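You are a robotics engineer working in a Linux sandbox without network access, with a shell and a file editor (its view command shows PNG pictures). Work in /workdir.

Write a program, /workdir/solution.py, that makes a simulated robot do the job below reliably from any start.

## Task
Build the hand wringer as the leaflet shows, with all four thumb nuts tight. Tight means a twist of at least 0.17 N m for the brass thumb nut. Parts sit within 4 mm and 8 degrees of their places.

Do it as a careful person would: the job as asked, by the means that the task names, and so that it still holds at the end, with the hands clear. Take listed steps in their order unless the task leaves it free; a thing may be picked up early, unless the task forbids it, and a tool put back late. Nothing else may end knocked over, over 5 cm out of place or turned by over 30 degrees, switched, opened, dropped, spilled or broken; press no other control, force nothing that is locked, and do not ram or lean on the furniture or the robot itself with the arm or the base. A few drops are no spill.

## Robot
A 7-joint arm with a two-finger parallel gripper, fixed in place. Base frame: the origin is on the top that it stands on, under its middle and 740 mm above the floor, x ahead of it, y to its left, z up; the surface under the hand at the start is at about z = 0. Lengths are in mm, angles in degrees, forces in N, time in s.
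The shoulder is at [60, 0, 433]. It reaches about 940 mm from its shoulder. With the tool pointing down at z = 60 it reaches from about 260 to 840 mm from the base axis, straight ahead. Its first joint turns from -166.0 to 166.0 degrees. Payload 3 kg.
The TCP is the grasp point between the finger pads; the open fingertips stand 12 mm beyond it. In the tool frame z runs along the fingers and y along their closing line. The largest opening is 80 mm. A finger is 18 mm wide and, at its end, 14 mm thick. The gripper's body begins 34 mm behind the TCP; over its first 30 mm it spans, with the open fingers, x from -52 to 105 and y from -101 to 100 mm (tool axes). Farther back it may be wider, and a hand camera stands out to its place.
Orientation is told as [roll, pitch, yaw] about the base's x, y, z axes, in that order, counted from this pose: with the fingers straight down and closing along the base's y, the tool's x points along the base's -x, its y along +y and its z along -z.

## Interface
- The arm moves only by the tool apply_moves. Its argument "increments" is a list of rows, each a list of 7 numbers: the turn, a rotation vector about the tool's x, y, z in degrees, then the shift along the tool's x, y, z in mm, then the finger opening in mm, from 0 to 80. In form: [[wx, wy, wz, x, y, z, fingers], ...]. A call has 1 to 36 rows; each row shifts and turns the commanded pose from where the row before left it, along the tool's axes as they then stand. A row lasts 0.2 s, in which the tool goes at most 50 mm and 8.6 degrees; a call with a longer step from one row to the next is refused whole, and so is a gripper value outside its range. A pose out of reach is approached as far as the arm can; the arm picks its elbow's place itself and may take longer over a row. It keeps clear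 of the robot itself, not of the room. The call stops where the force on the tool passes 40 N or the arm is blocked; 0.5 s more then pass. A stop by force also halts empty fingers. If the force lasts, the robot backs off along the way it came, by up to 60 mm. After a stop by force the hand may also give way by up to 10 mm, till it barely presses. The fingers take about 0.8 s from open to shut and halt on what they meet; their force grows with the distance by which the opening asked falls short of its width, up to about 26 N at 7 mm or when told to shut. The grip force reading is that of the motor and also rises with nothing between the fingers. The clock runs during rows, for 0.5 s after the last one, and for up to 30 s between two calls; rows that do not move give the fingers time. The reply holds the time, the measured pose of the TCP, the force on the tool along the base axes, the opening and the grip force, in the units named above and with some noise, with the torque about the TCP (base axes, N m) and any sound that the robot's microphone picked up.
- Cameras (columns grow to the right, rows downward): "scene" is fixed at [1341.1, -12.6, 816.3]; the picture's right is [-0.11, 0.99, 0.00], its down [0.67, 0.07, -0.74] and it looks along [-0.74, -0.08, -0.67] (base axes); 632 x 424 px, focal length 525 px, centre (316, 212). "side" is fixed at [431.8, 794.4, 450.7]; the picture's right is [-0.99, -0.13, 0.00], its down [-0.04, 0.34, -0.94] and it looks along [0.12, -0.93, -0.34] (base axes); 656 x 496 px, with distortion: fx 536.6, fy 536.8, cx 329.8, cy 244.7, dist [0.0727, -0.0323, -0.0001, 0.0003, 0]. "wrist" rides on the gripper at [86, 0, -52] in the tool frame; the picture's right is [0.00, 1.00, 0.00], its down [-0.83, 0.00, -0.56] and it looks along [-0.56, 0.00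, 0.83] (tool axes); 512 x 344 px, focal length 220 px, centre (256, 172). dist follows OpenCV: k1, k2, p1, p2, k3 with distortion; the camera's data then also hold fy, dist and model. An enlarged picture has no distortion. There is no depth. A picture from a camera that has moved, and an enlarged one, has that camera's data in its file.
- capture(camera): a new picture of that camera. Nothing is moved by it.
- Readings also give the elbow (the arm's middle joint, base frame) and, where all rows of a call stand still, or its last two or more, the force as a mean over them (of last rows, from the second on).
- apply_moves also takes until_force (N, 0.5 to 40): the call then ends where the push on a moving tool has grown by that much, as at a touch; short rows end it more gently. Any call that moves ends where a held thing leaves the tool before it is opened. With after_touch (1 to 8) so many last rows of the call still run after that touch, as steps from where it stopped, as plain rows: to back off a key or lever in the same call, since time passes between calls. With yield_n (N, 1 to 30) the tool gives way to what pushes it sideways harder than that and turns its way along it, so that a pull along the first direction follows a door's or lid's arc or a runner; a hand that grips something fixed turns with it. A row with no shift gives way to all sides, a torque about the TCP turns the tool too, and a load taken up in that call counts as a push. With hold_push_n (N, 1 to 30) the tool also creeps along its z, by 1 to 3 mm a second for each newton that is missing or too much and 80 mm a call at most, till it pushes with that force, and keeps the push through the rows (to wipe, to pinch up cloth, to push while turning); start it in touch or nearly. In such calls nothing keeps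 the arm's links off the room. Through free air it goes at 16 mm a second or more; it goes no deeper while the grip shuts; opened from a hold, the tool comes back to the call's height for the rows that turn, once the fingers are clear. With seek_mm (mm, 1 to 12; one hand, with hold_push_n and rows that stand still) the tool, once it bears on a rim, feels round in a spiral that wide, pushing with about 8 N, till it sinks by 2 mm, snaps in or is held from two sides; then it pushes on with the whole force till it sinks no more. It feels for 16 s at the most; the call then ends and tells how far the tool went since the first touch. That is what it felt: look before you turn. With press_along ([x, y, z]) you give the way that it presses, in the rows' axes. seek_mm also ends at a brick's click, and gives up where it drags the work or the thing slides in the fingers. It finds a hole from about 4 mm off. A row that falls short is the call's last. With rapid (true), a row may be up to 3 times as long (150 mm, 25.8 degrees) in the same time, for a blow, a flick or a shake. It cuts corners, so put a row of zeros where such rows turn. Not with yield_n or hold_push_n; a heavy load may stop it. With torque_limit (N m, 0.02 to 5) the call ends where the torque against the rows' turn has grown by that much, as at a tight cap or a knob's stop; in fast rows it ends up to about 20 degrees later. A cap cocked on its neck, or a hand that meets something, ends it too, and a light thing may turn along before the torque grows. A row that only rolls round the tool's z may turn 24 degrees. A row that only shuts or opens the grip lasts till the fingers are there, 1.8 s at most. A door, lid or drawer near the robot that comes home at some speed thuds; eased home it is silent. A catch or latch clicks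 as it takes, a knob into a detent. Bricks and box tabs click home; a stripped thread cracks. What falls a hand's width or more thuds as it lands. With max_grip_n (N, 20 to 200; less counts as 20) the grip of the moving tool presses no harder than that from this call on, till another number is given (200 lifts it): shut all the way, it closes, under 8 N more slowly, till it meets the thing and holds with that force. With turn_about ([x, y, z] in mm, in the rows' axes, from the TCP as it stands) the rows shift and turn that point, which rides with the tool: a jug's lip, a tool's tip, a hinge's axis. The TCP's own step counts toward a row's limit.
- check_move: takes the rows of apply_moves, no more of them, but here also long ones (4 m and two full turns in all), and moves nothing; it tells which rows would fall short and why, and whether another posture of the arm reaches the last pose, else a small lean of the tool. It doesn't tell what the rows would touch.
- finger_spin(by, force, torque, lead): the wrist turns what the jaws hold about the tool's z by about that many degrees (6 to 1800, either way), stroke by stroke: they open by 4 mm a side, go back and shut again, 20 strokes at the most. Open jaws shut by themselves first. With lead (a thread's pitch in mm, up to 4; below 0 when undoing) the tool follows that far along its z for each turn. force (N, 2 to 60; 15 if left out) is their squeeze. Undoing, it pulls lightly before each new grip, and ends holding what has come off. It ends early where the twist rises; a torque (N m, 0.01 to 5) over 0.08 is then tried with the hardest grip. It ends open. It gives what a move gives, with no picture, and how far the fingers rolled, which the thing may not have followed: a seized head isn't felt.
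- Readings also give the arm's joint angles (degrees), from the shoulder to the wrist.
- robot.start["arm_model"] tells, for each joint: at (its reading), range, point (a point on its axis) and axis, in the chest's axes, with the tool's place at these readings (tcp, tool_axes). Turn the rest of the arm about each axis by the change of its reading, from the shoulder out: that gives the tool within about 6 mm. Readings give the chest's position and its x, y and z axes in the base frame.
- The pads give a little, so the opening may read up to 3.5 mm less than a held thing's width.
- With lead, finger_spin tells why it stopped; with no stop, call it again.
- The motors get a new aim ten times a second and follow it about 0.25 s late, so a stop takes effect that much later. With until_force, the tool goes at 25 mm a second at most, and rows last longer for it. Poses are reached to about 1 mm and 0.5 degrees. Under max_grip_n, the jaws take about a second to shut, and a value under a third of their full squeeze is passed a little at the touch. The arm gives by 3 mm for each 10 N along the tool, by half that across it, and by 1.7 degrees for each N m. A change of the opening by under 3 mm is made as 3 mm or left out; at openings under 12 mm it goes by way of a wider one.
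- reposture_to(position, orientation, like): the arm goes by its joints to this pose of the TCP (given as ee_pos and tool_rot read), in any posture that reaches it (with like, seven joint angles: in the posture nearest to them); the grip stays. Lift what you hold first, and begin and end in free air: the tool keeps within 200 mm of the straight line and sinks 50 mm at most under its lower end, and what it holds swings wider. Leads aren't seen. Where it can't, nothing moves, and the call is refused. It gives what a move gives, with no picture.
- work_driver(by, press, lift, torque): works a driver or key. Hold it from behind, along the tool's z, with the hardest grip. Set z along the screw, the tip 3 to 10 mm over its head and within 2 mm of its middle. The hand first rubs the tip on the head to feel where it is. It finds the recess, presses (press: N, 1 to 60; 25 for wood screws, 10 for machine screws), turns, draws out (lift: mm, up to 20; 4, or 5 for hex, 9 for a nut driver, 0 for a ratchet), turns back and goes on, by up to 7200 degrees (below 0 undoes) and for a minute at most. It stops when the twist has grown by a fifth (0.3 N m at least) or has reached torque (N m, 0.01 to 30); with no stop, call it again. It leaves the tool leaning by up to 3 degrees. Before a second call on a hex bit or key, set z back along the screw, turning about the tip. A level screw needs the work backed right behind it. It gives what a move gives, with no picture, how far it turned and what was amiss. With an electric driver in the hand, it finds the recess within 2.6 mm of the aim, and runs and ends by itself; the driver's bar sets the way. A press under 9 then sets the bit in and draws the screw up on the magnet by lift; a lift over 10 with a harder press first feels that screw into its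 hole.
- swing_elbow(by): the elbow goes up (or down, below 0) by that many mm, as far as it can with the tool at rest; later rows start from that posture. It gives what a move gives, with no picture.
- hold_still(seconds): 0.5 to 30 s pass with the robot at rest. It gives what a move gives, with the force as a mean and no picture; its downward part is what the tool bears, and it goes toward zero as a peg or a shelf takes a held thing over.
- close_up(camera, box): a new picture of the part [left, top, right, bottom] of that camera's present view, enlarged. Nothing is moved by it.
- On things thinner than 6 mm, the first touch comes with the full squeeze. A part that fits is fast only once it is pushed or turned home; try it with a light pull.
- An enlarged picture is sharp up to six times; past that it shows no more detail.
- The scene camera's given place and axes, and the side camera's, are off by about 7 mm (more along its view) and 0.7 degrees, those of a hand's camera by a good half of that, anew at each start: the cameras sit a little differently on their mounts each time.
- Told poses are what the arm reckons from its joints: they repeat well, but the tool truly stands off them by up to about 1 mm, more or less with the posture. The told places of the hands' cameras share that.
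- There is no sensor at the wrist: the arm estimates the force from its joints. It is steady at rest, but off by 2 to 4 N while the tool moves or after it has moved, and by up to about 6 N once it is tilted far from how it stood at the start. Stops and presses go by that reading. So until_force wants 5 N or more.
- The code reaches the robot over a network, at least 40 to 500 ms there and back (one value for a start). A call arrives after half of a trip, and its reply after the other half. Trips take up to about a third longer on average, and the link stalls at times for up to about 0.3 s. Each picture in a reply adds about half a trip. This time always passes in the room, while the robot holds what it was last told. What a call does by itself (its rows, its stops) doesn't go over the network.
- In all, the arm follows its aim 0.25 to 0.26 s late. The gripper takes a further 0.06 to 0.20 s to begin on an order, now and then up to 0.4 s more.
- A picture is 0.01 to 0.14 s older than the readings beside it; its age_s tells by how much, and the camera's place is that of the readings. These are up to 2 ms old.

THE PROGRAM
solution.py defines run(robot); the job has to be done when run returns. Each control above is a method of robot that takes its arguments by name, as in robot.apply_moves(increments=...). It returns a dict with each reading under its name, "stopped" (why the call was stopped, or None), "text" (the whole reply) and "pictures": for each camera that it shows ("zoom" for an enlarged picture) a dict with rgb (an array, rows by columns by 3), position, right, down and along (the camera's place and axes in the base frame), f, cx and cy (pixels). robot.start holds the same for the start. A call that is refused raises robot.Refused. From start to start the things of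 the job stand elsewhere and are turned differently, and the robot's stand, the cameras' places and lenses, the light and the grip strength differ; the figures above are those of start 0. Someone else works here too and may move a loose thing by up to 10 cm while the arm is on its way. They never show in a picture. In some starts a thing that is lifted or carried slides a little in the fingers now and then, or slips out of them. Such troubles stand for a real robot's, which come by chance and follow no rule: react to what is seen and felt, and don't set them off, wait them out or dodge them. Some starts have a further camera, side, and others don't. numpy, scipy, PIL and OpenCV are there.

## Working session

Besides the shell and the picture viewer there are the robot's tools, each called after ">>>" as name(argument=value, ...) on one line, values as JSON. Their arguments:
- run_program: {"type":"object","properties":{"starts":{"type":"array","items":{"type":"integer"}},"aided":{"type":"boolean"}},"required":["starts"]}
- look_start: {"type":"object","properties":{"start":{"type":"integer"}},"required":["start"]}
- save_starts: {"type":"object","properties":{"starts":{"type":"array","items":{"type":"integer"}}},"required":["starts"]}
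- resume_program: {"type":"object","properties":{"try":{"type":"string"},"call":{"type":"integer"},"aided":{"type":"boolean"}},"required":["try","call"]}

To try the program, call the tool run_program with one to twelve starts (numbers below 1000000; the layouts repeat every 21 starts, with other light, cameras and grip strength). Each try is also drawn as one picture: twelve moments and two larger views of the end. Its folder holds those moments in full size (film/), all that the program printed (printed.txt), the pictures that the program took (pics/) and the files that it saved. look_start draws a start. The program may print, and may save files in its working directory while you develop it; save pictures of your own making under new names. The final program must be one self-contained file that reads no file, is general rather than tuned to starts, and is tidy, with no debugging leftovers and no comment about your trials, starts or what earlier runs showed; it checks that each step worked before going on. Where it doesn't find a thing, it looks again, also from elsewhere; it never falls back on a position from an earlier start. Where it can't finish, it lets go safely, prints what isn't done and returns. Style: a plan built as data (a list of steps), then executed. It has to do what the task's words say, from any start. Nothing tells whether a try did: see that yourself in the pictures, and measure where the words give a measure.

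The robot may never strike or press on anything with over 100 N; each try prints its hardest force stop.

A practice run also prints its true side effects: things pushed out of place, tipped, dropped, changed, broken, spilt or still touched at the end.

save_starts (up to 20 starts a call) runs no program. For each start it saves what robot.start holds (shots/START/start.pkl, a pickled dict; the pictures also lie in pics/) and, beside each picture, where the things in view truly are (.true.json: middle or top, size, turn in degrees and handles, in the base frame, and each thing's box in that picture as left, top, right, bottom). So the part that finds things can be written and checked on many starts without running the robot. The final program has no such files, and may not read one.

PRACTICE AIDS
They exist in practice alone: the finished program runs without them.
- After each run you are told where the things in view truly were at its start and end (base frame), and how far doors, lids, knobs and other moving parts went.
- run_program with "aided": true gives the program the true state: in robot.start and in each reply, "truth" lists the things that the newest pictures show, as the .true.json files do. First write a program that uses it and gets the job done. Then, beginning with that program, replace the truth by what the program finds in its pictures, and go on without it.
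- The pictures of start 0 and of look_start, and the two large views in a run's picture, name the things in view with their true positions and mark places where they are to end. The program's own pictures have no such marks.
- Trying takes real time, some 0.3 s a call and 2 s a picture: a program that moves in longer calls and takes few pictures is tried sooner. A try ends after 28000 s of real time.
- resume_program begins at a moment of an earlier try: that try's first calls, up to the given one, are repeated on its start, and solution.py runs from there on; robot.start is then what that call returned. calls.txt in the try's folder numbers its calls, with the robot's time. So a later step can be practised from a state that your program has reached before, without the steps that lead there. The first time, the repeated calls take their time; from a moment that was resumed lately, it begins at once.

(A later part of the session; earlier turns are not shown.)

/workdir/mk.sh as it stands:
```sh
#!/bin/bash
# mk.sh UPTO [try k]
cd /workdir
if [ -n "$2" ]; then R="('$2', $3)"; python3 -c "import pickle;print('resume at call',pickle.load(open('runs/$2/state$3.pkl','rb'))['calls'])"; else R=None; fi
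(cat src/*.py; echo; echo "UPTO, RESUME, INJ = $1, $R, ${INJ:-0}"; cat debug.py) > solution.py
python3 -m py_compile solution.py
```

```bash
cd /workdir; cat src/20_parts.py
```

```text
# ---------------------------------------------------------------- the parts, the hand and the furniture

SIDES = (-1, 1)
STUD_TOP = 150.0
ROLLER_PITCH = 72.0


def frame_shape():
    s = Shape(2.0)
    s.box((-132, 132), (-75, 75), (0, 8))
    s.box((-130, 130), (-73, 73), (8, 10))
    s.rectangle(-131.7, 131.7, -74.7, 74.7, 8.6)
    for a in SIDES:
        s.box((a * 105, a * 119), (-12.4, 12.4), (10, 20), top=True)
        s.line((a * 105, -34, 10), (a * 105, 34, 10))
        s.box((-40, 40), (a * 28.5, a * 32.5), (10, 14))
        s.box((a * 92.5, a * 96.5), (-15, 15), (10, 14))
        for b in SIDES:
            s.box((a * 105, a * 119), (b * 12.4, b * 34), (10, 122), top=True, uprights=True)
            s.box((a * 106.7, a * 117.3), (b * 14.1, b * 32.3), (121, 125.2), top=True)
            s.rod((a * 112, b * 25, 125.2), 2, 22.8, 3.0)
            s.rod((a * 112, b * 25, 147), 2, 3, 2.0, outline=False)
            s.circle((a * 112, b * 25, STUD_TOP), 2.0)
            s.rod((a * 70, b * 54, 10), 2, 38, 8.1)
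            s.circle((a * 70, b * 54, 48), 8.1)
            s.rod((a * 70, b * 54, 48), 2, 7, 3.5)
            s.rod((a * 70, b * 54, 54), 2, 3, 2.6, outline=False)
            s.circle((a * 70, b * 54, 57), 2.6)
    return s


def tray_shape():
    s = Shape(2.0)
    s.box((-90, 90), (-26, 26), (0, 3))
    for a in SIDES:
        s.box((a * 89, a * 92), (-26, 26), (1.5, 13))
        s.box((-90, 90), (a * 25, a * 28), (1.5, 13))
        for x, y, z in ((91.7, 27.7, 13.3), (89.2, 25.2, 13.6), (91.7, 27.7, 1.0)):
            s.line((a * x, -21, z), (a * x, 21, z))
            s.line((-85, a * y, z), (85, a * y, z))
    return s


def block_shape(upper):
    s = Shape(1.0)
    s.bar((-7.45, 7.45), (-12, 12), (0, 14), 0.45, 0.7)
    for a in SIDES:
        s.bar((a * 7.45, a * 11.4), (-17, 17), (3, 14) if upper else (0, 11), 0.45, 0.7)
    if upper:
        s.rod((0, 0, 14), 2, 6.5, 2.95)
        s.circle((0, 0, 22), 2.25)
    return s


def roller_shape(crank):
    s = Shape(2.0)
    s.rod((-96, 0, 0), 0, 192, 18)
    for a in SIDES:
        s.circle((a * 96, 0, 0), 18, axis=0)
        for start, end, radius in ((97, 104, 14), (104, 118.5, 12)):
            s.rod((a * start, 0, 0), 0, a * (end - start), radius)
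            s.circle((a * end, 0, 0), radius, axis=0)
    if crank:
        s.rod((119, 0, 0), 0, 21, 5)
        s.rod((142, 0, 0), 0, 4, 36)
        s.rod((148, 0, -26), 0, 28, 7, outline=False)
        for x, radius in ((140, 34), (142, 36), (146, 36)):
            s.circle((x, 0, 0), radius, axis=0)
    return s


def ring_shape(radius, height, chamfer, hole, hub=0):
    s = Shape(1.0)
    s.rod((0, 0, hub + chamfer), 2, height - hub - 2 * chamfer, radius)
    s.rod((0, 0, hub), 2, height - hub, radius - chamfer, outline=False)
    s.rod((0, 0, 0), 2, height, 6.5, outline=False)
    for r, z in ((radius, hub + chamfer), (radius, height - chamfer), (radius - chamfer, hub), (radius - chamfer, height),
                 (hole, 0), (hole, height), *[(6.5, 0)] * bool(hub)):
        s.circle((0, 0, z), r)
    return s


def plate_shape(x, y, holes, radius):
    s = Shape(1.5)
    s.box((-x, x), (-y, y), (0.3, 9.9), top=True, uprights=True)
    s.rectangle(-x, x, -y, y, 0.3)
    for a in SIDES:
        s.circle((*(a * np.array(holes)), 10), radius)
    return s


def rack_shape():
    s = Shape()
    s.box((-64, 64), (-8, 8), (0, 12))
    for a in SIDES:
        s.box((a * 64, a * 76), (-62, 62), (0, 22))
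        for y in (-62, -17, 10, 55):
            s.box((a * 64, a * 76), (y, y + 7), (22, 35))
    return s


def leaflet_shape():
    """A leaning sheet on a prop; y runs back from its lower edge."""
    s = Shape(5.0)
    corners = [(-210, 0, 2), (210, 0, 2), (210, 151, 263), (-210, 151, 263)]
    for k in range(4):
        s.line(corners[k - 1], corners[k])
    for y in range(0, 150, 10):
        s.box((-210, 210), (y + 10, y + 22), (1.74 * y, 1.74 * y + 17))
    s.box((-210, 210), (163, 165), (0, 260))
    return s


def stand_shape():
    """The robot's own foot and column."""
    s = Shape()
    s.box((-190, 149), (-130, 216), (66, 101))
    s.box((-100, 132), (-95, 95), (101, 125))
    for x, z, length, radius in ((0, 0, 12, 122), (0, 12, 54, 110), (60, 101, 140, 84), (60, 241, 260, 70)):
        s.rod((x, 0, z), 2, length, radius, outline=False)
    return s


def shoulder_shape():
    """The room in which the robot's shoulder turns."""
    s = Shape()
    s.rod((60, 0, 365), 2, 160, 125, outline=False)
    return s


@functools.cache
def hand_shape(opening, whole=True):
    """The gripper in the tool's frame: its fingers alone, or whole with the camera and the wrist."""
    s = Shape()
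    for a in SIDES:
        for inner, outer, z0, z1 in ((0, 14, -6, 12), (8, 18, -10, -5), (10, 21, -14, -10), (12, 24, -18, -14),
                                     (14, 26.5, -34, -18)):
            s.box((-9, 9), (a * (opening / 2 + inner), a * (opening / 2 + outer)), (z0, z1))
    if whole:
        for xs, half, zs in (((-19, 19), 101, (-48, -34)), ((-25, 25), 103, (-140, -48)), ((-32, 32), 35, (-100, -62)),
                             ((-53, -31), 17, (-93, -42)), ((24, 80), 8, (-106, -68)),
                             ((74, 106), 16, (-64, -43)), ((78, 118), 16, (-90, -58))):
            s.box(xs, (-half, half), zs)
        s.rod((0, 0, -100), 2, -180, 50, outline=False)
    return s


@dataclass(eq=False)
class Grip:
    """The tool's pose in a part's frame, and the same without its roll about the part's x.

    The part is taken as it lies on one of FACES, and laid down turned as lay tells, with so many quarter turns left.
    Or it is first made to swivel between the pads, by so many degrees.
    """
    tool: np.ndarray
    upright: np.ndarray
    width: float
    pitch: float
    cost: float
    face: int = 0
    lay: tuple = (0, 0, 0)
    left: int = 0
    swivel: float = 0.0

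    def swivelled(self, angle):
        """What the grip becomes when the part swivels between the pads."""
        tool = self.tool @ pose(9 * Z) @ twist((0, 0, 0, 0, angle, 0)) @ pose(-9 * Z)
        return Grip(tool, tool, self.width, self.pitch + angle, self.cost)


def grips(width, yaws, tips, pitches=(0, 15, -15, 30, 40, 47, 52), shifts=(0,), rolls=(0,), cost=0.0):
    """Ways to hold a part, the first of each choice being the best.

    The finger tips stand at the height tips; pitch raises the camera's side, and shift moves the
    jaws toward that side.
    """
    found = []
    for yaw, pitch, shift, roll in itertools.product(yaws, pitches, shifts, rolls):
        height = tips + 12 * np.cos(np.radians(pitch)) + 9 * abs(np.sin(np.radians(pitch)))
        tool = flat(0, 0, 0, yaw) @ pose((-shift, 0, height), DOWN @ spin(pitch * Y))
        found.append(Grip(twist((0, 0, 0, roll, 0, 0)) @ tool, tool, width, pitch,
                          cost + abs(pitch - pitches[0]) + abs(shift - shifts[0]) + 2 * abs(roll)))
    return found


@dataclass(eq=False)
class Kind:
    """A part looks the same after a turn by period about its z and by flip about its x (0 if round); it lies at the height rest."""
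    name: str
    shape: Shape
    colour: tuple = ()
    period: float = 180
    grips: tuple = ()
    flip: float = 360
    rest: float = 0.0

    @property
    def size(self):
        return np.ptp(self.shape.corners, axis=0).max()


# Colours beside the table's: the ranges of log(red / green), log(green / blue) and log(green).
GREEN = ((-3, -0.15), (0.02, 1), (-3, 0.3))
BLUE = ((-3, -0.2), (-2, -0.12), (-2, 0.5))
RED = ((0.55, 3), (-0.4, 0.4), (-3, 0.5))
BRASS = ((-0.1, 0.55), (0.42, 3), (-2, 2))
BLACK = ((-0.13, 0.13), (-0.15, 0.2), (-4, -0.55))
WOOD = ((0.01, 0.25), (0.13, 0.42), (-0.1, 1))
PALE = ((-0.09, 0.1), (-0.1, 0.26), (0.18, 2))

ALONG, ACROSS, ROUND = (0, 180), (90, -90), range(0, 360, 15)
LEANS = (0, 6, -6, 11, -11)

FRAME = Kind("frame", frame_shape(), GREEN)
RACK = Kind("rack", rack_shape())
LEAFLET = Kind("leaflet", leaflet_shape(), PALE, 360)
STAND = Kind("stand", stand_shape())
TRAY = Kind("drip tray", tray_shape(), PALE, 180, grips(56, ALONG, 4.5, (20, 30, 10, 42), (0, 10, 27, -15, -28, -45, -65)))
LOWER_BLOCK = Kind("lower block", block_shape(False), BRASS, 180,
                   grips(22.8, ACROSS, 2.5) + grips(34, ALONG, 2.5, cost=20))
UPPER_BLOCK = Kind("upper block", block_shape(True), BLACK, 180,
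                   grips(22.8, ACROSS, 6.5) + grips(34, ALONG, 4.5, cost=20))
CRANK_ROLLER = Kind("crank roller", roller_shape(True), PALE, 360,
                    grips(36, (180,), -10, (25, 18, 12), (18, 3, 33), LEANS)
                    + grips(36, (0,), -10, (25, 18, 12), (-18, -3, -33), LEANS)
                    + grips(36, (0,), -7, (6, 0), (-28, -38), (11, -11, 13, -13, 15, -15), cost=50), 0, 40)
TOP_ROLLER = Kind("top roller", roller_shape(False), BLUE, 180, grips(36, ALONG, -10, (25, 18, 12), (13, 26, -8, -22), LEANS), 0, 40)
BUFFER = Kind("rubber buffer", ring_shape(9.48, 16, 1.2, 4.46), RED, 0, grips(19, ROUND, 3.5), 180)
YOKE = Kind("yoke", plate_shape(8.85, 35.9, (0, 25), 3.7), GREEN, 180,
            grips(18, ACROSS, 2.5) + grips(18, ACROSS, 2.5, shifts=(24, -24), cost=60) + grips(72, ALONG, 2.5, cost=60), 180)
NUT = Kind("thumb nut", ring_shape(11.8, 14, 0.8, 3.45, hub=4), BRASS, 0, grips(23.5, ROUND, 3.5))
BOARD = Kind("feed board", plate_shape(94.8, 18.85, (70, 0), 4.1), WOOD, 180,
             grips(38, ALONG, 3.5, (0, 15), (0, 15, -15, 35, -35)), 180)
ROLLERS = (CRANK_ROLLER, TOP_ROLLER)
HAULS = grips(36, ALONG, -10, (0, 20, -13, 26, 35), (0, 25, -25, 48, -48, 89, -89), (0, 7, -7, 14, -14))  # on the top roller, to draw the rack


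FACES = ((0, 0, 0), (180, 0, 0), (90, 0, 0), (-90, 0, 0), (0, 90, 0), (0, -90, 0))
PAD = np.array(list(itertools.product(range(-8, 9, 2), (0,), range(-6, 12, 2))))


def lying(shape, turn):
    """The place of a shape that lies on the table over the origin, turned by this rotation vector."""
    place = pose(turn=spin(turn)) @ pose(-shape.middle)
    return shifted(place, -carry(place, shape.hull)[:, 2].min() * Z)


def laying(shape, grip):
    """The place over the origin at which a shape is let go: as low as it and the hand can come."""
    place = lying(shape, grip.lay)
    return shifted(place, max(0, 2 - carry(place @ grip.tool, hand_shape(round(grip.width + 12)).hull)[:, 2].min()) * Z)


@functools.cache
def holds(kind):
    """Ways to hold a part on whichever face it lies, to lay it elsewhere; the best first.

    Where that brings it nearer to upright, the hand swings from one end of its pitch to the other,
    and the part falls the rest of a quarter turn; an upturned tray is taken by an end, to be turned over.
    """
    def turns_left(turn):
        return round(1 - (abs(turn[2, 2]) if kind.flip == 180 else turn[2, 2]))

    shape, found = kind.shape, []
    for face, turn in enumerate(FACES[:3] if not kind.period else FACES):
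        place = lying(shape, turn)
        for yaw in ROUND if not kind.period and face < 2 else ALONG + ACROSS:
            length, width, height = np.ptp(carry(flat(0, 0, 0, -yaw) @ place, shape.hull), axis=0)
            shifts = (0, 4, 8, -4, *(a * shift for shift in range(14, int(length / 2) - 2, 12) for a in SIDES))
            for tips in {max(2.5, height - 20), max(2.5, height - 8)} if width < 73 else ():
                for grip in grips(width, (yaw,), tips, (0, 15, -15, -29, 30, 40, 46, 51), shifts):
                    by_end = grip.pitch < 0 and grip.tool[:2, 3] @ grip.tool[:2, 0] > 55
                    hinge, grip.tool = grip.tool[:3, 1], inverse(place) @ grip.tool
                    touch = min((shape.distance(carry(grip.tool, PAD + a * (width / 2 - 0.6) * Y)) < 0).sum() for a in SIDES)
                    swing = 0 if kind.size > 100 else (-29 if grip.pitch > 0 else 51) - grip.pitch
                    lean, tipped = 90 - abs(swing), spin(swing * hinge) @ spin(turn)
                    grip.face, grip.lay, grip.left = face, turn, turns_left(place)
                    if turns_left(tipped) < grip.left and lean < (12 if turns_left(tipped) else 24):
                        grip.lay, grip.left, grip.cost = spin_of(tipped), turns_left(tipped), grip.cost - abs(grip.pitch) + lean
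                    drop = carry(laying(shape, grip), shape.hull)[:, 2].min()
                    if (kind, face) == (TRAY, 1) and by_end:
                        grip.swivel, grip.left, grip.cost = -155 - grip.pitch, 0, (grip.cost + 2 * grip.pitch) / 4
                    grip.cost += 35 + 150 * grip.left + 3 * drop + max(0, 20 - touch) + width / 4
                    if touch >= 5:
                        found.append(grip)
    return sorted(found, key=lambda grip: grip.cost)


@dataclass(eq=False)
class Thing:
    """A thing at its place; seat is its place on the frame, once it is built in."""
    kind: Kind
    place: np.ndarray
    seat: np.ndarray = None

    @property
    def racked(self):
        return self.kind in ROLLERS and abs(self.place[2, 3] - self.kind.rest) < 1 and self.place[2, 2] > 0.9999


@dataclass
class Load:
    """A thing in the jaws, its pose in the tool's frame, where it lay, and through how many setbacks it is still held."""
    thing: Thing
    in_hand: np.ndarray
    grip: Grip = None
    origin: np.ndarray = None
    tries: int = 0


class Setback(Exception):
    """A step went otherwise than planned."""
```

```bash
cd /workdir; cp -r src src_bak10; ./mk.sh 17; tail -c 300 solution.py
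```

```text
; job.persist(job.finish); break
    except Exception:
        say(traceback.format_exc()); print(traceback.format_exc()[-300:])
    finally:
        pickle.dump(D.log, open('log.pkl', 'wb')); pickle.dump(D.truths, open('truths.pkl', 'wb')); print('calls', D.calls, 'real %.0f' % (time.time() - t0))
```

>>> run_program(starts=[100,101,102,103,104,105,106,107,108,109,110,111], aided=true)

```text
start 100: the program ran to its end; ended at 1287 s after 726 calls; force stops 0; side effects: none; picture: runs/055_start100/film.png
truly, at the start (base frame, mm): wringer frame middle [496.0, -332.0, 75.0], turned 136.0 degrees; drip tray middle [256.0, 83.0, 7.0], turned -120.0 degrees; crank roller middle [702.0, -567.0, 40.0], turned -148.0 degrees; top roller middle [688.0, -491.0, 40.0], turned -148.0 degrees; lower block middle [462.0, -33.0, 7.0], turned 139.0 degrees; upper block middle [408.0, -75.0, 11.0], turned 124.0 degrees; rubber buffer middle [312.0, -36.0, 8.0], turned 120.0 degrees; cheek yoke middle [373.0, -117.0, 5.0], turned -144.0 degrees; feed board middle [666.0, -191.0, 5.0], turned 133.0 degrees; lower block middle [415.0, 11.0, 7.0], turned 136.0 degrees; upper block middle [383.0, -36.0, 11.0], turned 138.0 degrees; rubber buffer middle [402.0, 79.0, 8.0], turned 113.0 degrees; cheek yoke middle [289.0, -76.0, 5.0], turned -139.0 degrees; feed board middle [631.0, -293.0, 5.0], turned 128.0 degrees; brass thumb nut middle [333.0, -170.0, 7.0], turned 164.0 degrees; brass thumb nut middle [305.0, -217.0, 7.0], turned 148.0 degrees
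truly, at the end (base frame, mm): wringer frame middle [496.0, -332.0, 75.0], turned 136.0 degrees; drip tray middle [495.0, -332.0, 17.0], turned 136.0 degrees; crank roller middle [476.0, -312.0, 46.0], turned 136.0 degrees; top roller middle [496.0, -332.0, 82.0], turned -44.0 degrees; lower block middle [577.0, -410.0, 27.0], turned 136.0 degrees; upper block middle [415.0, -254.0, 105.0], turned 136.0 degrees; rubber buffer middle [415.0, -254.0, 115.0], turned -44.0 degrees; cheek yoke middle [576.0, -410.0, 130.0], turned 136.0 degrees; feed board middle [458.0, -370.0, 53.0], turned 136.0 degrees; lower block middle [416.0, -254.0, 27.0], turned 136.0 degrees; upper block middle [576.0, -410.0, 105.0], turned 136.0 degrees; rubber buffer middle [576.0, -410.0, 115.0], turned 143.0 degrees; cheek yoke middle [415.0, -254.0, 130.0], turned -44.0 degrees; feed board middle [534.0, -294.0, 53.0], turned 136.0 degrees; brass thumb nut middle [559.0, -428.0, 142.0], turned 148.0 degrees; brass thumb nut middle [398.0, -272.0, 142.0], turned 134.0 degrees
[93 s1] Setback: the jaws have not closed on the lower block.
[726 s16] DONE
[726 s16] calls 726 real 1267

start 101: the program ran to its end; ended at 1408 s after 759 calls; force stops 0; side effects: none; picture: runs/055_start101/film.png
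truly, at the start (base frame, mm): wringer frame middle [479.0, -265.0, 75.0], turned 131.0 degrees; drip tray middle [213.0, 130.0, 7.0], turned -139.0 degrees; crank roller middle [739.0, -436.0, 40.0], turned -106.0 degrees; top roller middle [678.0, -389.0, 40.0], turned -106.0 degrees; lower block middle [439.0, -25.0, 7.0], turned 112.0 degrees; upper block middle [411.0, -91.0, 11.0], turned 134.0 degrees; rubber buffer middle [390.0, 167.0, 8.0], turned 174.0 degrees; cheek yoke middle [291.0, 13.0, 5.0], turned -136.0 degrees; feed board middle [645.0, -118.0, 5.0], turned 140.0 degrees; lower block middle [461.0, 46.0, 7.0], turned 144.0 degrees; upper block middle [363.0, 6.0, 11.0], turned 134.0 degrees; rubber buffer middle [362.0, 120.0, 8.0], turned 131.0 degrees; cheek yoke middle [341.0, -62.0, 5.0], turned -134.0 degrees; feed board middle [607.0, -178.0, 5.0], turned 138.0 degrees; brass thumb nut middle [330.0, -178.0, 7.0], turned 135.0 degrees; brass thumb nut middle [182.0, -62.0, 7.0], turned 106.0 degrees
truly, at the end (base frame, mm): wringer frame middle [479.0, -265.0, 75.0], turned 131.0 degrees; drip tray middle [478.0, -265.0, 17.0], turned 131.0 degrees; crank roller middle [461.0, -243.0, 46.0], turned 131.0 degrees; top roller middle [478.0, -264.0, 82.0], turned -49.0 degrees; lower block middle [553.0, -349.0, 27.0], turned 132.0 degrees; upper block middle [404.0, -181.0, 105.0], turned 131.0 degrees; rubber buffer middle [553.0, -349.0, 115.0], turned -176.0 degrees; cheek yoke middle [405.0, -180.0, 130.0], turned -49.0 degrees; feed board middle [519.0, -229.0, 53.0], turned 131.0 degrees; lower block middle [404.0, -181.0, 27.0], turned 131.0 degrees; upper block middle [553.0, -350.0, 105.0], turned 131.0 degrees; rubber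 buffer middle [404.0, -181.0, 115.0], turned 87.0 degrees; cheek yoke middle [553.0, -348.0, 130.0], turned -49.0 degrees; feed board middle [438.0, -300.0, 53.0], turned 131.0 degrees; brass thumb nut middle [534.0, -366.0, 142.0], turned -60.0 degrees; brass thumb nut middle [386.0, -197.0, 142.0], turned 59.0 degrees
[276 s5] Setback: the upper block is no longer where it lay.
[759 s16] DONE
[759 s16] calls 759 real 1305

start 102: the program ran to its end; ended at 1542 s after 749 calls; force stops 0; side effects: none; picture: runs/055_start102/film.png
truly, at the start (base frame, mm): wringer frame middle [515.0, -249.0, 75.0], turned 136.0 degrees; drip tray middle [213.0, 110.0, 7.0], turned -129.0 degrees; crank roller middle [746.0, -444.0, 40.0], turned -125.0 degrees; top roller middle [703.0, -379.0, 40.0], turned -125.0 degrees; lower block middle [464.0, 25.0, 7.0], turned 124.0 degrees; upper block middle [399.0, -2.0, 11.0], turned 110.0 degrees; rubber buffer middle [343.0, 147.0, 8.0], turned 166.0 degrees; cheek yoke middle [378.0, -68.0, 5.0], turned -121.0 degrees; feed board middle [680.0, -126.0, 5.0], turned 134.0 degrees; lower block middle [418.0, 88.0, 7.0], turned 141.0 degrees; upper block middle [305.0, -74.0, 11.0], turned 129.0 degrees; rubber buffer middle [383.0, 61.0, 8.0], turned 131.0 degrees; cheek yoke middle [276.0, 4.0, 5.0], turned -167.0 degrees; feed board middle [591.0, -150.0, 5.0], turned 129.0 degrees; brass thumb nut middle [322.0, -143.0, 7.0], turned 105.0 degrees; brass thumb nut middle [208.0, -27.0, 7.0], turned 113.0 degrees
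truly, at the end (base frame, mm): wringer frame middle [515.0, -249.0, 75.0], turned 136.0 degrees; drip tray middle [515.0, -248.0, 17.0], turned 136.0 degrees; crank roller middle [494.0, -229.0, 46.0], turned 136.0 degrees; top roller middle [516.0, -249.0, 82.0], turned 136.0 degrees; lower block middle [433.0, -171.0, 27.0], turned 136.0 degrees; upper block middle [596.0, -327.0, 105.0], turned 136.0 degrees; rubber buffer middle [434.0, -171.0, 115.0], turned 107.0 degrees; cheek yoke middle [595.0, -328.0, 130.0], turned 136.0 degrees; feed board middle [552.0, -210.0, 53.0], turned 136.0 degrees; lower block middle [596.0, -326.0, 27.0], turned 137.0 degrees; upper block middle [434.0, -171.0, 105.0], turned 136.0 degrees; rubber buffer middle [595.0, -327.0, 115.0], turned 161.0 degrees; cheek yoke middle [434.0, -172.0, 130.0], turned -44.0 degrees; feed board middle [477.0, -288.0, 53.0], turned -44.0 degrees; brass thumb nut middle [578.0, -345.0, 142.0], turned 45.0 degrees; brass thumb nut middle [417.0, -189.0, 142.0], turned 35.0 degrees
[749 s16] DONE
[749 s16] calls 749 real 1393

start 103: the program ran to its end; ended at 1251 s after 709 calls; force stops 0; side effects: none; picture: runs/055_start103/film.png
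truly, at the start (base frame, mm): wringer frame middle [571.0, 215.0, 75.0], turned 170.0 degrees; drip tray middle [115.0, 286.0, 7.0], turned -114.0 degrees; crank roller middle [851.0, 256.0, 40.0], turned -84.0 degrees; top roller middle [776.0, 277.0, 40.0], turned -84.0 degrees; lower block middle [371.0, 283.0, 7.0], turned -164.0 degrees; upper block middle [372.0, 389.0, 11.0], turned 177.0 degrees; rubber buffer middle [260.0, 342.0, 8.0], turned 150.0 degrees; cheek yoke middle [270.0, 271.0, 5.0], turned -108.0 degrees; feed board middle [564.0, 425.0, 5.0], turned -176.0 degrees; lower block middle [271.0, 406.0, 7.0], turned -149.0 degrees; upper block middle [310.0, 330.0, 11.0], turned 165.0 degrees; rubber buffer middle [210.0, 336.0, 8.0], turned -146.0 degrees; cheek yoke middle [256.0, 219.0, 5.0], turned -85.0 degrees; feed board middle [602.0, 355.0, 5.0], turned -177.0 degrees; brass thumb nut middle [331.0, 147.0, 7.0], turned 177.0 degrees; brass thumb nut middle [210.0, 177.0, 7.0], turned 166.0 degrees
truly, at the end (base frame, mm): wringer frame middle [571.0, 215.0, 75.0], turned 170.0 degrees; drip tray middle [570.0, 215.0, 17.0], turned 170.0 degrees; crank roller middle [543.0, 220.0, 46.0], turned 170.0 degrees; top roller middle [571.0, 215.0, 82.0], turned 170.0 degrees; lower block middle [460.0, 235.0, 27.0], turned 170.0 degrees; upper block middle [461.0, 235.0, 105.0], turned 170.0 degrees; rubber buffer middle [682.0, 194.0, 115.0], turned 170.0 degrees; cheek yoke middle [682.0, 195.0, 130.0], turned 170.0 degrees; feed board middle [581.0, 268.0, 53.0], turned 170.0 degrees; lower block middle [681.0, 194.0, 27.0], turned 170.0 degrees; upper block middle [681.0, 194.0, 105.0], turned 170.0 degrees; rubber buffer middle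 [461.0, 234.0, 115.0], turned 169.0 degrees; cheek yoke middle [461.0, 234.0, 130.0], turned -10.0 degrees; feed board middle [561.0, 162.0, 53.0], turned 170.0 degrees; brass thumb nut middle [676.0, 170.0, 142.0], turned 88.0 degrees; brass thumb nut middle [456.0, 210.0, 142.0], turned 137.0 degrees
[326 s8] Setback: the jaws have not closed on the rubber buffer.
[709 s16] DONE
[709 s16] calls 709 real 1187

start 104: the program ran to its end; ended at 1351 s after 781 calls; force stops 0; side effects: none; picture: runs/055_start104/film.png
truly, at the start (base frame, mm): wringer frame middle [550.0, -92.0, 75.0], turned -165.0 degrees; drip tray middle [180.0, -145.0, 7.0], turned -82.0 degrees; crank roller middle [863.0, -119.0, 40.0], turned -69.0 degrees; top roller middle [786.0, -117.0, 40.0], turned -69.0 degrees; lower block middle [364.0, 133.0, 7.0], turned -171.0 degrees; upper block middle [374.0, 43.0, 11.0], turned 179.0 degrees; rubber buffer middle [304.0, 143.0, 8.0], turned -166.0 degrees; cheek yoke middle [302.0, -31.0, 5.0], turned -88.0 degrees; feed board middle [690.0, 109.0, 5.0], turned 177.0 degrees; lower block middle [276.0, 96.0, 7.0], turned -176.0 degrees; upper block middle [302.0, 24.0, 11.0], turned -172.0 degrees; rubber buffer middle [211.0, -11.0, 8.0], turned 155.0 degrees; cheek yoke middle [295.0, -69.0, 5.0], turned -96.0 degrees; feed board middle [600.0, 49.0, 5.0], turned 180.0 degrees; brass thumb nut middle [320.0, -244.0, 7.0], turned 166.0 degrees; brass thumb nut middle [322.0, -150.0, 7.0], turned 175.0 degrees
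truly, at the end (base frame, mm): wringer frame middle [550.0, -92.0, 75.0], turned -165.0 degrees; drip tray middle [550.0, -92.0, 17.0], turned 15.0 degrees; crank roller middle [523.0, -99.0, 46.0], turned -165.0 degrees; top roller middle [550.0, -92.0, 82.0], turned 15.0 degrees; lower block middle [659.0, -63.0, 27.0], turned -165.0 degrees; upper block middle [659.0, -63.0, 105.0], turned -165.0 degrees; rubber buffer middle [659.0, -63.0, 115.0], turned 119.0 degrees; cheek yoke middle [659.0, -63.0, 130.0], turned -165.0 degrees; feed board middle [564.0, -144.0, 53.0], turned -165.0 degrees; lower block middle [442.0, -122.0, 27.0], turned 15.0 degrees; upper block middle [442.0, -122.0, 105.0], turned 15.0 degrees; rubber buffer middle [442.0, -123.0, 115.0], turned 58.0 degrees; cheek yoke middle [443.0, -122.0, 130.0], turned -165.0 degrees; feed board middle [537.0, -40.0, 53.0], turned -165.0 degrees; brass thumb nut middle [652.0, -38.0, 142.0], turned -157.0 degrees; brass thumb nut middle [449.0, -146.0, 142.0], turned 167.0 degrees
[261 s6] Setback: the upper block has slipped out of the jaws.
[781 s16] DONE
[781 s16] calls 781 real 1360

start 105: the program ran to its end; ended at 1463 s after 807 calls; force stops 0; side effects: none; picture: runs/055_start105/film.png
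truly, at the start (base frame, mm): wringer frame middle [528.0, -207.0, 75.0], turned 136.0 degrees; drip tray middle [248.0, 60.0, 7.0], turned -115.0 degrees; crank roller middle [790.0, -441.0, 40.0], turned -113.0 degrees; top roller middle [735.0, -387.0, 40.0], turned -113.0 degrees; lower block middle [543.0, 64.0, 7.0], turned 124.0 degrees; upper block middle [551.0, -76.0, 11.0], turned 141.0 degrees; rubber buffer middle [460.0, 1.0, 8.0], turned 165.0 degrees; cheek yoke middle [404.0, -39.0, 5.0], turned -140.0 degrees; feed board middle [765.0, -137.0, 5.0], turned 134.0 degrees; lower block middle [498.0, 98.0, 7.0], turned 161.0 degrees; upper block middle [423.0, 21.0, 11.0], turned 136.0 degrees; rubber buffer middle [457.0, 137.0, 8.0], turned 136.0 degrees; cheek yoke middle [362.0, -58.0, 5.0], turned -129.0 degrees; feed board middle [702.0, -166.0, 5.0], turned 137.0 degrees; brass thumb nut middle [345.0, -117.0, 7.0], turned 149.0 degrees; brass thumb nut middle [283.0, -34.0, 7.0], turned 125.0 degrees
truly, at the end (base frame, mm): wringer frame middle [528.0, -208.0, 75.0], turned 136.0 degrees; drip tray middle [527.0, -207.0, 17.0], turned 136.0 degrees; crank roller middle [507.0, -188.0, 46.0], turned 136.0 degrees; top roller middle [528.0, -208.0, 82.0], turned 136.0 degrees; lower block middle [608.0, -286.0, 27.0], turned 136.0 degrees; upper block middle [447.0, -129.0, 105.0], turned -44.0 degrees; rubber buffer middle [447.0, -130.0, 115.0], turned 127.0 degrees; cheek yoke middle [447.0, -129.0, 130.0], turned -44.0 degrees; feed board middle [489.0, -246.0, 53.0], turned 135.0 degrees; lower block middle [447.0, -129.0, 27.0], turned 136.0 degrees; upper block middle [608.0, -286.0, 105.0], turned 136.0 degrees; rubber buffer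 middle [607.0, -286.0, 115.0], turned 167.0 degrees; cheek yoke middle [607.0, -286.0, 130.0], turned -45.0 degrees; feed board middle [565.0, -169.0, 53.0], turned 135.0 degrees; brass thumb nut middle [590.0, -304.0, 142.0], turned 117.0 degrees; brass thumb nut middle [430.0, -147.0, 142.0], turned 121.0 degrees
[70 s0] Setback: the drip tray has slid in the jaws.
[372 s8] Setback: the rubber buffer has slipped out of the jaws.
[539 s12] Setback: the thumb nut has slipped out of the jaws.
[765 s16] Setback: the feed board has slipped out of the jaws.
[807 s16] DONE
[807 s16] calls 807 real 1335

start 106: the program ran to its end; ended at 1261 s after 732 calls; force stops 0; side effects: none; picture: runs/055_start106/film.png
truly, at the start (base frame, mm): wringer frame middle [524.0, 206.0, 75.0], turned 178.0 degrees; drip tray middle [133.0, 321.0, 7.0], turned -83.0 degrees; crank roller middle [839.0, 275.0, 40.0], turned -94.0 degrees; top roller middle [769.0, 309.0, 40.0], turned -94.0 degrees; lower block middle [372.0, 423.0, 7.0], turned 178.0 degrees; upper block middle [311.0, 328.0, 11.0], turned 160.0 degrees; rubber buffer middle [199.0, 303.0, 8.0], turned 154.0 degrees; cheek yoke middle [250.0, 257.0, 5.0], turned -93.0 degrees; feed board middle [580.0, 412.0, 5.0], turned -179.0 degrees; lower block middle [312.0, 385.0, 7.0], turned 156.0 degrees; upper block middle [262.0, 323.0, 11.0], turned -171.0 degrees; rubber buffer middle [223.0, 345.0, 8.0], turned 177.0 degrees; cheek yoke middle [335.0, 193.0, 5.0], turned -91.0 degrees; feed board middle [602.0, 336.0, 5.0], turned -178.0 degrees; brass thumb nut middle [374.0, 57.0, 7.0], turned 180.0 degrees; brass thumb nut middle [228.0, 173.0, 7.0], turned 168.0 degrees
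truly, at the end (base frame, mm): wringer frame middle [523.0, 205.0, 75.0], turned 178.0 degrees; drip tray middle [523.0, 205.0, 17.0], turned 178.0 degrees; crank roller middle [495.0, 206.0, 46.0], turned 178.0 degrees; top roller middle [524.0, 206.0, 82.0], turned -2.0 degrees; lower block middle [411.0, 208.0, 27.0], turned 179.0 degrees; upper block middle [635.0, 202.0, 105.0], turned 178.0 degrees; rubber buffer middle [412.0, 208.0, 115.0], turned 124.0 degrees; cheek yoke middle [635.0, 202.0, 130.0], turned 179.0 degrees; feed board middle [526.0, 259.0, 53.0], turned 178.0 degrees; lower block middle [636.0, 202.0, 27.0], turned 179.0 degrees; upper block middle [412.0, 209.0, 105.0], turned 178.0 degrees; rubber buffer middle [636.0, 202.0, 115.0], turned -155.0 degrees; cheek yoke middle [412.0, 209.0, 130.0], turned -2.0 degrees; feed board middle [522.0, 151.0, 53.0], turned 179.0 degrees; brass thumb nut middle [635.0, 177.0, 142.0], turned 179.0 degrees; brass thumb nut middle [411.0, 184.0, 142.0], turned -118.0 degrees
[143 s2] Setback: the lower block is no longer where it lay.
[732 s16] DONE
[732 s16] calls 732 real 1239

start 107: the program ran to its end; ended at 1207 s after 731 calls; force stops 0; side effects: none; picture: runs/055_start107/film.png
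truly, at the start (base frame, mm): wringer frame middle [476.0, 167.0, 75.0], turned -173.0 degrees; drip tray middle [76.0, 277.0, 7.0], turned -106.0 degrees; crank roller middle [789.0, 153.0, 40.0], turned -75.0 degrees; top roller middle [712.0, 162.0, 40.0], turned -75.0 degrees; lower block middle [343.0, 387.0, 7.0], turned -158.0 degrees; upper block middle [286.0, 319.0, 11.0], turned -161.0 degrees; rubber buffer middle [272.0, 391.0, 8.0], turned 178.0 degrees; cheek yoke middle [267.0, 217.0, 5.0], turned -80.0 degrees; feed board middle [521.0, 372.0, 5.0], turned -172.0 degrees; lower block middle [219.0, 388.0, 7.0], turned 175.0 degrees; upper block middle [229.0, 295.0, 11.0], turned -156.0 degrees; rubber buffer middle [176.0, 351.0, 8.0], turned 177.0 degrees; cheek yoke middle [222.0, 156.0, 5.0], turned -102.0 degrees; feed board middle [550.0, 299.0, 5.0], turned 180.0 degrees; brass thumb nut middle [290.0, 75.0, 7.0], turned -165.0 degrees; brass thumb nut middle [191.0, 213.0, 7.0], turned 165.0 degrees
truly, at the end (base frame, mm): wringer frame middle [476.0, 167.0, 75.0], turned -173.0 degrees; drip tray middle [475.0, 168.0, 17.0], turned -173.0 degrees; crank roller middle [447.0, 163.0, 46.0], turned -173.0 degrees; top roller middle [475.0, 167.0, 82.0], turned 7.0 degrees; lower block middle [587.0, 182.0, 27.0], turned -172.0 degrees; upper block middle [587.0, 182.0, 105.0], turned -173.0 degrees; rubber buffer middle [587.0, 181.0, 115.0], turned -144.0 degrees; cheek yoke middle [586.0, 181.0, 130.0], turned 8.0 degrees; feed board middle [482.0, 113.0, 53.0], turned -173.0 degrees; lower block middle [364.0, 152.0, 27.0], turned -173.0 degrees; upper block middle [364.0, 153.0, 105.0], turned -173.0 degrees; rubber buffer middle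 [365.0, 152.0, 115.0], turned -161.0 degrees; cheek yoke middle [364.0, 152.0, 130.0], turned 7.0 degrees; feed board middle [468.0, 220.0, 53.0], turned -173.0 degrees; brass thumb nut middle [368.0, 128.0, 142.0], turned -88.0 degrees; brass thumb nut middle [590.0, 157.0, 142.0], turned 77.0 degrees
[183 s3] Setback: the crank roller doesn't sit in the jaws as it should.
[188 s3] Setback: the crank roller doesn't sit in the jaws as it should.
[200 s3] Setback: the crank roller is no longer where it lay.
[731 s16] DONE
[731 s16] calls 731 real 1174

start 108: the program ran to its end; ended at 1320 s after 772 calls; force stops 0; side effects: none; picture: runs/055_start108/film.png
truly, at the start (base frame, mm): wringer frame middle [472.0, 164.0, 75.0], turned 176.0 degrees; drip tray middle [98.0, 281.0, 7.0], turned -79.0 degrees; crank roller middle [798.0, 149.0, 40.0], turned -79.0 degrees; top roller middle [722.0, 163.0, 40.0], turned -79.0 degrees; lower block middle [309.0, 334.0, 7.0], turned -169.0 degrees; upper block middle [305.0, 261.0, 11.0], turned -169.0 degrees; rubber buffer middle [190.0, 383.0, 8.0], turned 180.0 degrees; cheek yoke middle [221.0, 210.0, 5.0], turned -89.0 degrees; feed board middle [559.0, 384.0, 5.0], turned -178.0 degrees; lower block middle [248.0, 353.0, 7.0], turned -161.0 degrees; upper block middle [220.0, 294.0, 11.0], turned 157.0 degrees; rubber buffer middle [173.0, 273.0, 8.0], turned -180.0 degrees; cheek yoke middle [216.0, 152.0, 5.0], turned -81.0 degrees; feed board middle [568.0, 309.0, 5.0], turned 170.0 degrees; brass thumb nut middle [298.0, 173.0, 7.0], turned 157.0 degrees; brass thumb nut middle [271.0, 58.0, 7.0], turned -170.0 degrees
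truly, at the end (base frame, mm): wringer frame middle [472.0, 164.0, 75.0], turned 176.0 degrees; drip tray middle [471.0, 163.0, 17.0], turned -4.0 degrees; crank roller middle [444.0, 166.0, 46.0], turned 176.0 degrees; top roller middle [472.0, 164.0, 82.0], turned -4.0 degrees; lower block middle [584.0, 155.0, 27.0], turned 176.0 degrees; upper block middle [361.0, 172.0, 105.0], turned 176.0 degrees; rubber buffer middle [584.0, 155.0, 115.0], turned -171.0 degrees; cheek yoke middle [584.0, 155.0, 130.0], turned -4.0 degrees; feed board middle [468.0, 110.0, 53.0], turned 176.0 degrees; lower block middle [360.0, 172.0, 27.0], turned 175.0 degrees; upper block middle [584.0, 155.0, 105.0], turned 176.0 degrees; rubber buffer middle [361.0, 171.0, 115.0], turned -109.0 degrees; cheek yoke middle [360.0, 172.0, 130.0], turned -4.0 degrees; feed board middle [475.0, 218.0, 53.0], turned 176.0 degrees; brass thumb nut middle [582.0, 131.0, 142.0], turned -171.0 degrees; brass thumb nut middle [358.0, 147.0, 142.0], turned 144.0 degrees
[772 s16] DONE
[772 s16] calls 772 real 1243

start 109: the program ran to its end; ended at 1190 s after 701 calls; force stops 0; side effects: none; picture: runs/055_start109/film.png
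truly, at the start (base frame, mm): wringer frame middle [496.0, -270.0, 75.0], turned 142.0 degrees; drip tray middle [214.0, 83.0, 7.0], turned -133.0 degrees; crank roller middle [706.0, -459.0, 40.0], turned -143.0 degrees; top roller middle [686.0, -384.0, 40.0], turned -143.0 degrees; lower block middle [476.0, 58.0, 7.0], turned 111.0 degrees; upper block middle [415.0, 21.0, 11.0], turned 120.0 degrees; rubber buffer middle [339.0, 130.0, 8.0], turned 148.0 degrees; cheek yoke middle [363.0, -40.0, 5.0], turned -138.0 degrees; feed board middle [687.0, -143.0, 5.0], turned 134.0 degrees; lower block middle [291.0, 55.0, 7.0], turned 142.0 degrees; upper block middle [392.0, 92.0, 11.0], turned 141.0 degrees; rubber buffer middle [316.0, 8.0, 8.0], turned 147.0 degrees; cheek yoke middle [306.0, -62.0, 5.0], turned -167.0 degrees; feed board middle [603.0, -183.0, 5.0], turned 131.0 degrees; brass thumb nut middle [279.0, -144.0, 7.0], turned 112.0 degrees; brass thumb nut middle [258.0, -202.0, 7.0], turned 106.0 degrees
truly, at the end (base frame, mm): wringer frame middle [496.0, -270.0, 75.0], turned 142.0 degrees; drip tray middle [495.0, -270.0, 17.0], turned 142.0 degrees; crank roller middle [474.0, -253.0, 46.0], turned 142.0 degrees; top roller middle [495.0, -270.0, 82.0], turned 142.0 degrees; lower block middle [584.0, -339.0, 27.0], turned 142.0 degrees; upper block middle [584.0, -339.0, 105.0], turned 142.0 degrees; rubber buffer middle [584.0, -340.0, 115.0], turned 154.0 degrees; cheek yoke middle [584.0, -338.0, 130.0], turned 142.0 degrees; feed board middle [529.0, -228.0, 53.0], turned 142.0 degrees; lower block middle [408.0, -201.0, 27.0], turned -38.0 degrees; upper block middle [407.0, -201.0, 105.0], turned 142.0 degrees; rubber buffer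 middle [407.0, -201.0, 115.0], turned -117.0 degrees; cheek yoke middle [408.0, -201.0, 130.0], turned -38.0 degrees; feed board middle [462.0, -313.0, 53.0], turned 142.0 degrees; brass thumb nut middle [569.0, -359.0, 142.0], turned 150.0 degrees; brass thumb nut middle [392.0, -221.0, 142.0], turned 116.0 degrees
[701 s16] DONE
[701 s16] calls 701 real 1129

start 110: the program ran to its end; ended at 1499 s after 713 calls; force stops 0; side effects: none; picture: runs/055_start110/film.png
truly, at the start (base frame, mm): wringer frame middle [530.0, -251.0, 75.0], turned 122.0 degrees; drip tray middle [244.0, 75.0, 7.0], turned -115.0 degrees; crank roller middle [807.0, -414.0, 40.0], turned -133.0 degrees; top roller middle [774.0, -344.0, 40.0], turned -133.0 degrees; lower block middle [584.0, 26.0, 7.0], turned 126.0 degrees; upper block middle [536.0, 38.0, 11.0], turned 136.0 degrees; rubber buffer middle [471.0, -3.0, 8.0], turned 161.0 degrees; cheek yoke middle [394.0, -5.0, 5.0], turned -133.0 degrees; feed board middle [743.0, -162.0, 5.0], turned 130.0 degrees; lower block middle [514.0, 95.0, 7.0], turned 128.0 degrees; upper block middle [459.0, -60.0, 11.0], turned 143.0 degrees; rubber buffer middle [452.0, 41.0, 8.0], turned 105.0 degrees; cheek yoke middle [347.0, -36.0, 5.0], turned -106.0 degrees; feed board middle [700.0, -210.0, 5.0], turned 134.0 degrees; brass thumb nut middle [348.0, -136.0, 7.0], turned 170.0 degrees; brass thumb nut middle [267.0, -85.0, 7.0], turned 141.0 degrees
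truly, at the end (base frame, mm): wringer frame middle [530.0, -251.0, 75.0], turned 122.0 degrees; drip tray middle [530.0, -251.0, 17.0], turned 122.0 degrees; crank roller middle [515.0, -227.0, 46.0], turned 122.0 degrees; top roller middle [530.0, -251.0, 82.0], turned -58.0 degrees; lower block middle [471.0, -156.0, 27.0], turned 122.0 degrees; upper block middle [589.0, -346.0, 105.0], turned 122.0 degrees; rubber buffer middle [470.0, -156.0, 115.0], turned 132.0 degrees; cheek yoke middle [471.0, -156.0, 130.0], turned 122.0 degrees; feed board middle [484.0, -279.0, 53.0], turned 122.0 degrees; lower block middle [589.0, -346.0, 27.0], turned 122.0 degrees; upper block middle [471.0, -156.0, 105.0], turned 122.0 degrees; rubber buffer middle [588.0, -346.0, 115.0], turned 77.0 degrees; cheek yoke middle [589.0, -346.0, 130.0], turned -58.0 degrees; feed board middle [576.0, -222.0, 53.0], turned -58.0 degrees; brass thumb nut middle [568.0, -359.0, 142.0], turned 138.0 degrees; brass thumb nut middle [450.0, -169.0, 142.0], turned 152.0 degrees
[151 s3] Setback: there is no free way for the arm.
[153 s3] Setback: there is no free way for the arm.
[713 s16] DONE
[713 s16] calls 713 real 1420

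start 111: the program ran to its end; ended at 1476 s after 794 calls; force stops 0; side effects: none; picture: runs/055_start111/film.png
truly, at the start (base frame, mm): wringer frame middle [517.0, -85.0, 75.0], turned -179.0 degrees; drip tray middle [180.0, -123.0, 7.0], turned -80.0 degrees; crank roller middle [881.0, -106.0, 40.0], turned -99.0 degrees; top roller middle [815.0, -67.0, 40.0], turned -99.0 degrees; lower block middle [386.0, 32.0, 7.0], turned -163.0 degrees; upper block middle [441.0, 137.0, 11.0], turned 178.0 degrees; rubber buffer middle [181.0, 22.0, 8.0], turned 169.0 degrees; cheek yoke middle [317.0, -29.0, 5.0], turned -61.0 degrees; feed board middle [603.0, 114.0, 5.0], turned 174.0 degrees; lower block middle [335.0, 129.0, 7.0], turned 170.0 degrees; upper block middle [275.0, 94.0, 11.0], turned 175.0 degrees; rubber buffer middle [281.0, 24.0, 8.0], turned 174.0 degrees; cheek yoke middle [295.0, -94.0, 5.0], turned -100.0 degrees; feed board middle [640.0, 41.0, 5.0], turned -174.0 degrees; brass thumb nut middle [345.0, -267.0, 7.0], turned 168.0 degrees; brass thumb nut middle [263.0, -171.0, 7.0], turned 156.0 degrees
truly, at the end (base frame, mm): wringer frame middle [518.0, -85.0, 75.0], turned -179.0 degrees; drip tray middle [517.0, -85.0, 17.0], turned 1.0 degrees; crank roller middle [490.0, -85.0, 46.0], turned -179.0 degrees; top roller middle [518.0, -86.0, 82.0], turned -179.0 degrees; lower block middle [630.0, -83.0, 27.0], turned -179.0 degrees; upper block middle [630.0, -84.0, 105.0], turned -179.0 degrees; rubber buffer middle [406.0, -87.0, 115.0], turned 36.0 degrees; cheek yoke middle [405.0, -87.0, 130.0], turned 1.0 degrees; feed board middle [518.0, -139.0, 53.0], turned -179.0 degrees; lower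 block middle [406.0, -87.0, 27.0], turned -179.0 degrees; upper block middle [406.0, -87.0, 105.0], turned -179.0 degrees; rubber buffer middle [630.0, -84.0, 115.0], turned 50.0 degrees; cheek yoke middle [630.0, -84.0, 130.0], turned 1.0 degrees; feed board middle [516.0, -31.0, 53.0], turned -179.0 degrees; brass thumb nut middle [630.0, -109.0, 142.0], turned -160.0 degrees; brass thumb nut middle [406.0, -112.0, 142.0], turned -155.0 degrees
[165 s2] Setback: the jaws have not closed on the lower block.
[794 s16] DONE
[794 s16] calls 794 real 1381
```

```bash
cd /workdir; cat tr.sh ev.sh; for s in 100 101 102 103 104 105 106 107 108 109 110 111; do echo -n "$s: "; grep ' twist ' runs/055_start$s/trace.txt | awk '{printf "%s %s/%s g%s | ", $3,$4,$5,$7}'; echo; done
```

```text
#!/bin/bash
# tr.sh RUN STEP
awk "/STEP $2 /,/STEP $(($2+1)) /" /workdir/runs/$1/trace.txt | sed 's/stopped in row/sir/; s/: the force on the tool changed by as much as was asked//; s/   apply_moves/am/; s/   reposture_to 0/rp/; s/  */ /g; s/\[ /[/g' | cut -c1-175
#!/bin/bash
# ev.sh RUN STEP : events only
/workdir/tr.sh $1 $2 | grep -v '^\[[0-9]*\] \(am\|rp\) ' | sed 's/ d \[.*//' | cut -c1-130
100: True 0.21/0.31 g37.1 | False 0.09/0.05 g37.3 | False 0.03/0.03 g37.1 | True -0.13/-0.13 g36.4 | True -0.18/-0.04 g37.2 | True -0.05/0.0 g36.9 | 
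101: True 0.09/0.07 g29.9 | True 0.0/0.07 g29.9 | True -0.07/0.11 g29.9 | True 0.12/0.31 g30.1 | 
102: True 0.01/0.16 g32.9 | False 0.11/0.12 g32.6 | True 0.11/0.24 g32.6 | True -0.16/0.09 g33.2 | True 0.12/0.09 g32.7 | 
103: True -0.31/-0.13 g43.8 | True -0.04/0.06 g44.0 | True -0.19/-0.12 g44.0 | True -0.24/-0.15 g43.6 | 
104: True 0.07/0.12 g22.2 | True -0.11/-0.07 g22.2 | True 0.1/0.18 g22.1 | False -0.03/0.1 g22.2 | False 0.17/0.08 g21.6 | False -0.16/-0.14 g22.0 | True -0.14/-0.07 g21.8 | 
105: True -0.05/-0.11 g33.1 | True -0.29/-0.09 g32.8 | False -0.06/-0.12 g31.9 | True 0.07/0.19 g32.6 | True -0.28/-0.16 g33.2 | 
106: False 0.03/-0.1 g25.5 | True -0.15/-0.05 g25.8 | True 0.01/0.01 g26.4 | True 0.05/-0.08 g26.2 | False 0.09/0.04 g26.0 | True -0.22/0.01 g25.8 | 
107: True 0.02/0.08 g41.1 | True -0.22/0.09 g41.0 | True -0.01/0.1 g40.8 | True -0.21/0.02 g40.9 | 
108: True 0.03/0.13 g25.4 | True 0.04/0.17 g25.1 | True 0.08/0.22 g25.4 | False 0.35/0.21 g24.7 | True -0.11/-0.04 g24.9 | 
109: True -0.02/0.08 g28.1 | True 0.19/0.1 g28.4 | True -0.03/-0.08 g28.0 | True 0.04/0.03 g28.0 | 
110: True -0.04/0.06 g42.1 | True 0.11/0.32 g41.6 | True 0.15/0.3 g41.6 | True 0.19/0.18 g41.9 | 
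111: True -0.09/-0.02 g34.9 | True -0.09/-0.01 g35.8 | True 0.18/0.18 g35.1 | False 0.1/0.21 g34.7 | True 0.02/-0.01 g34.8 | 
```

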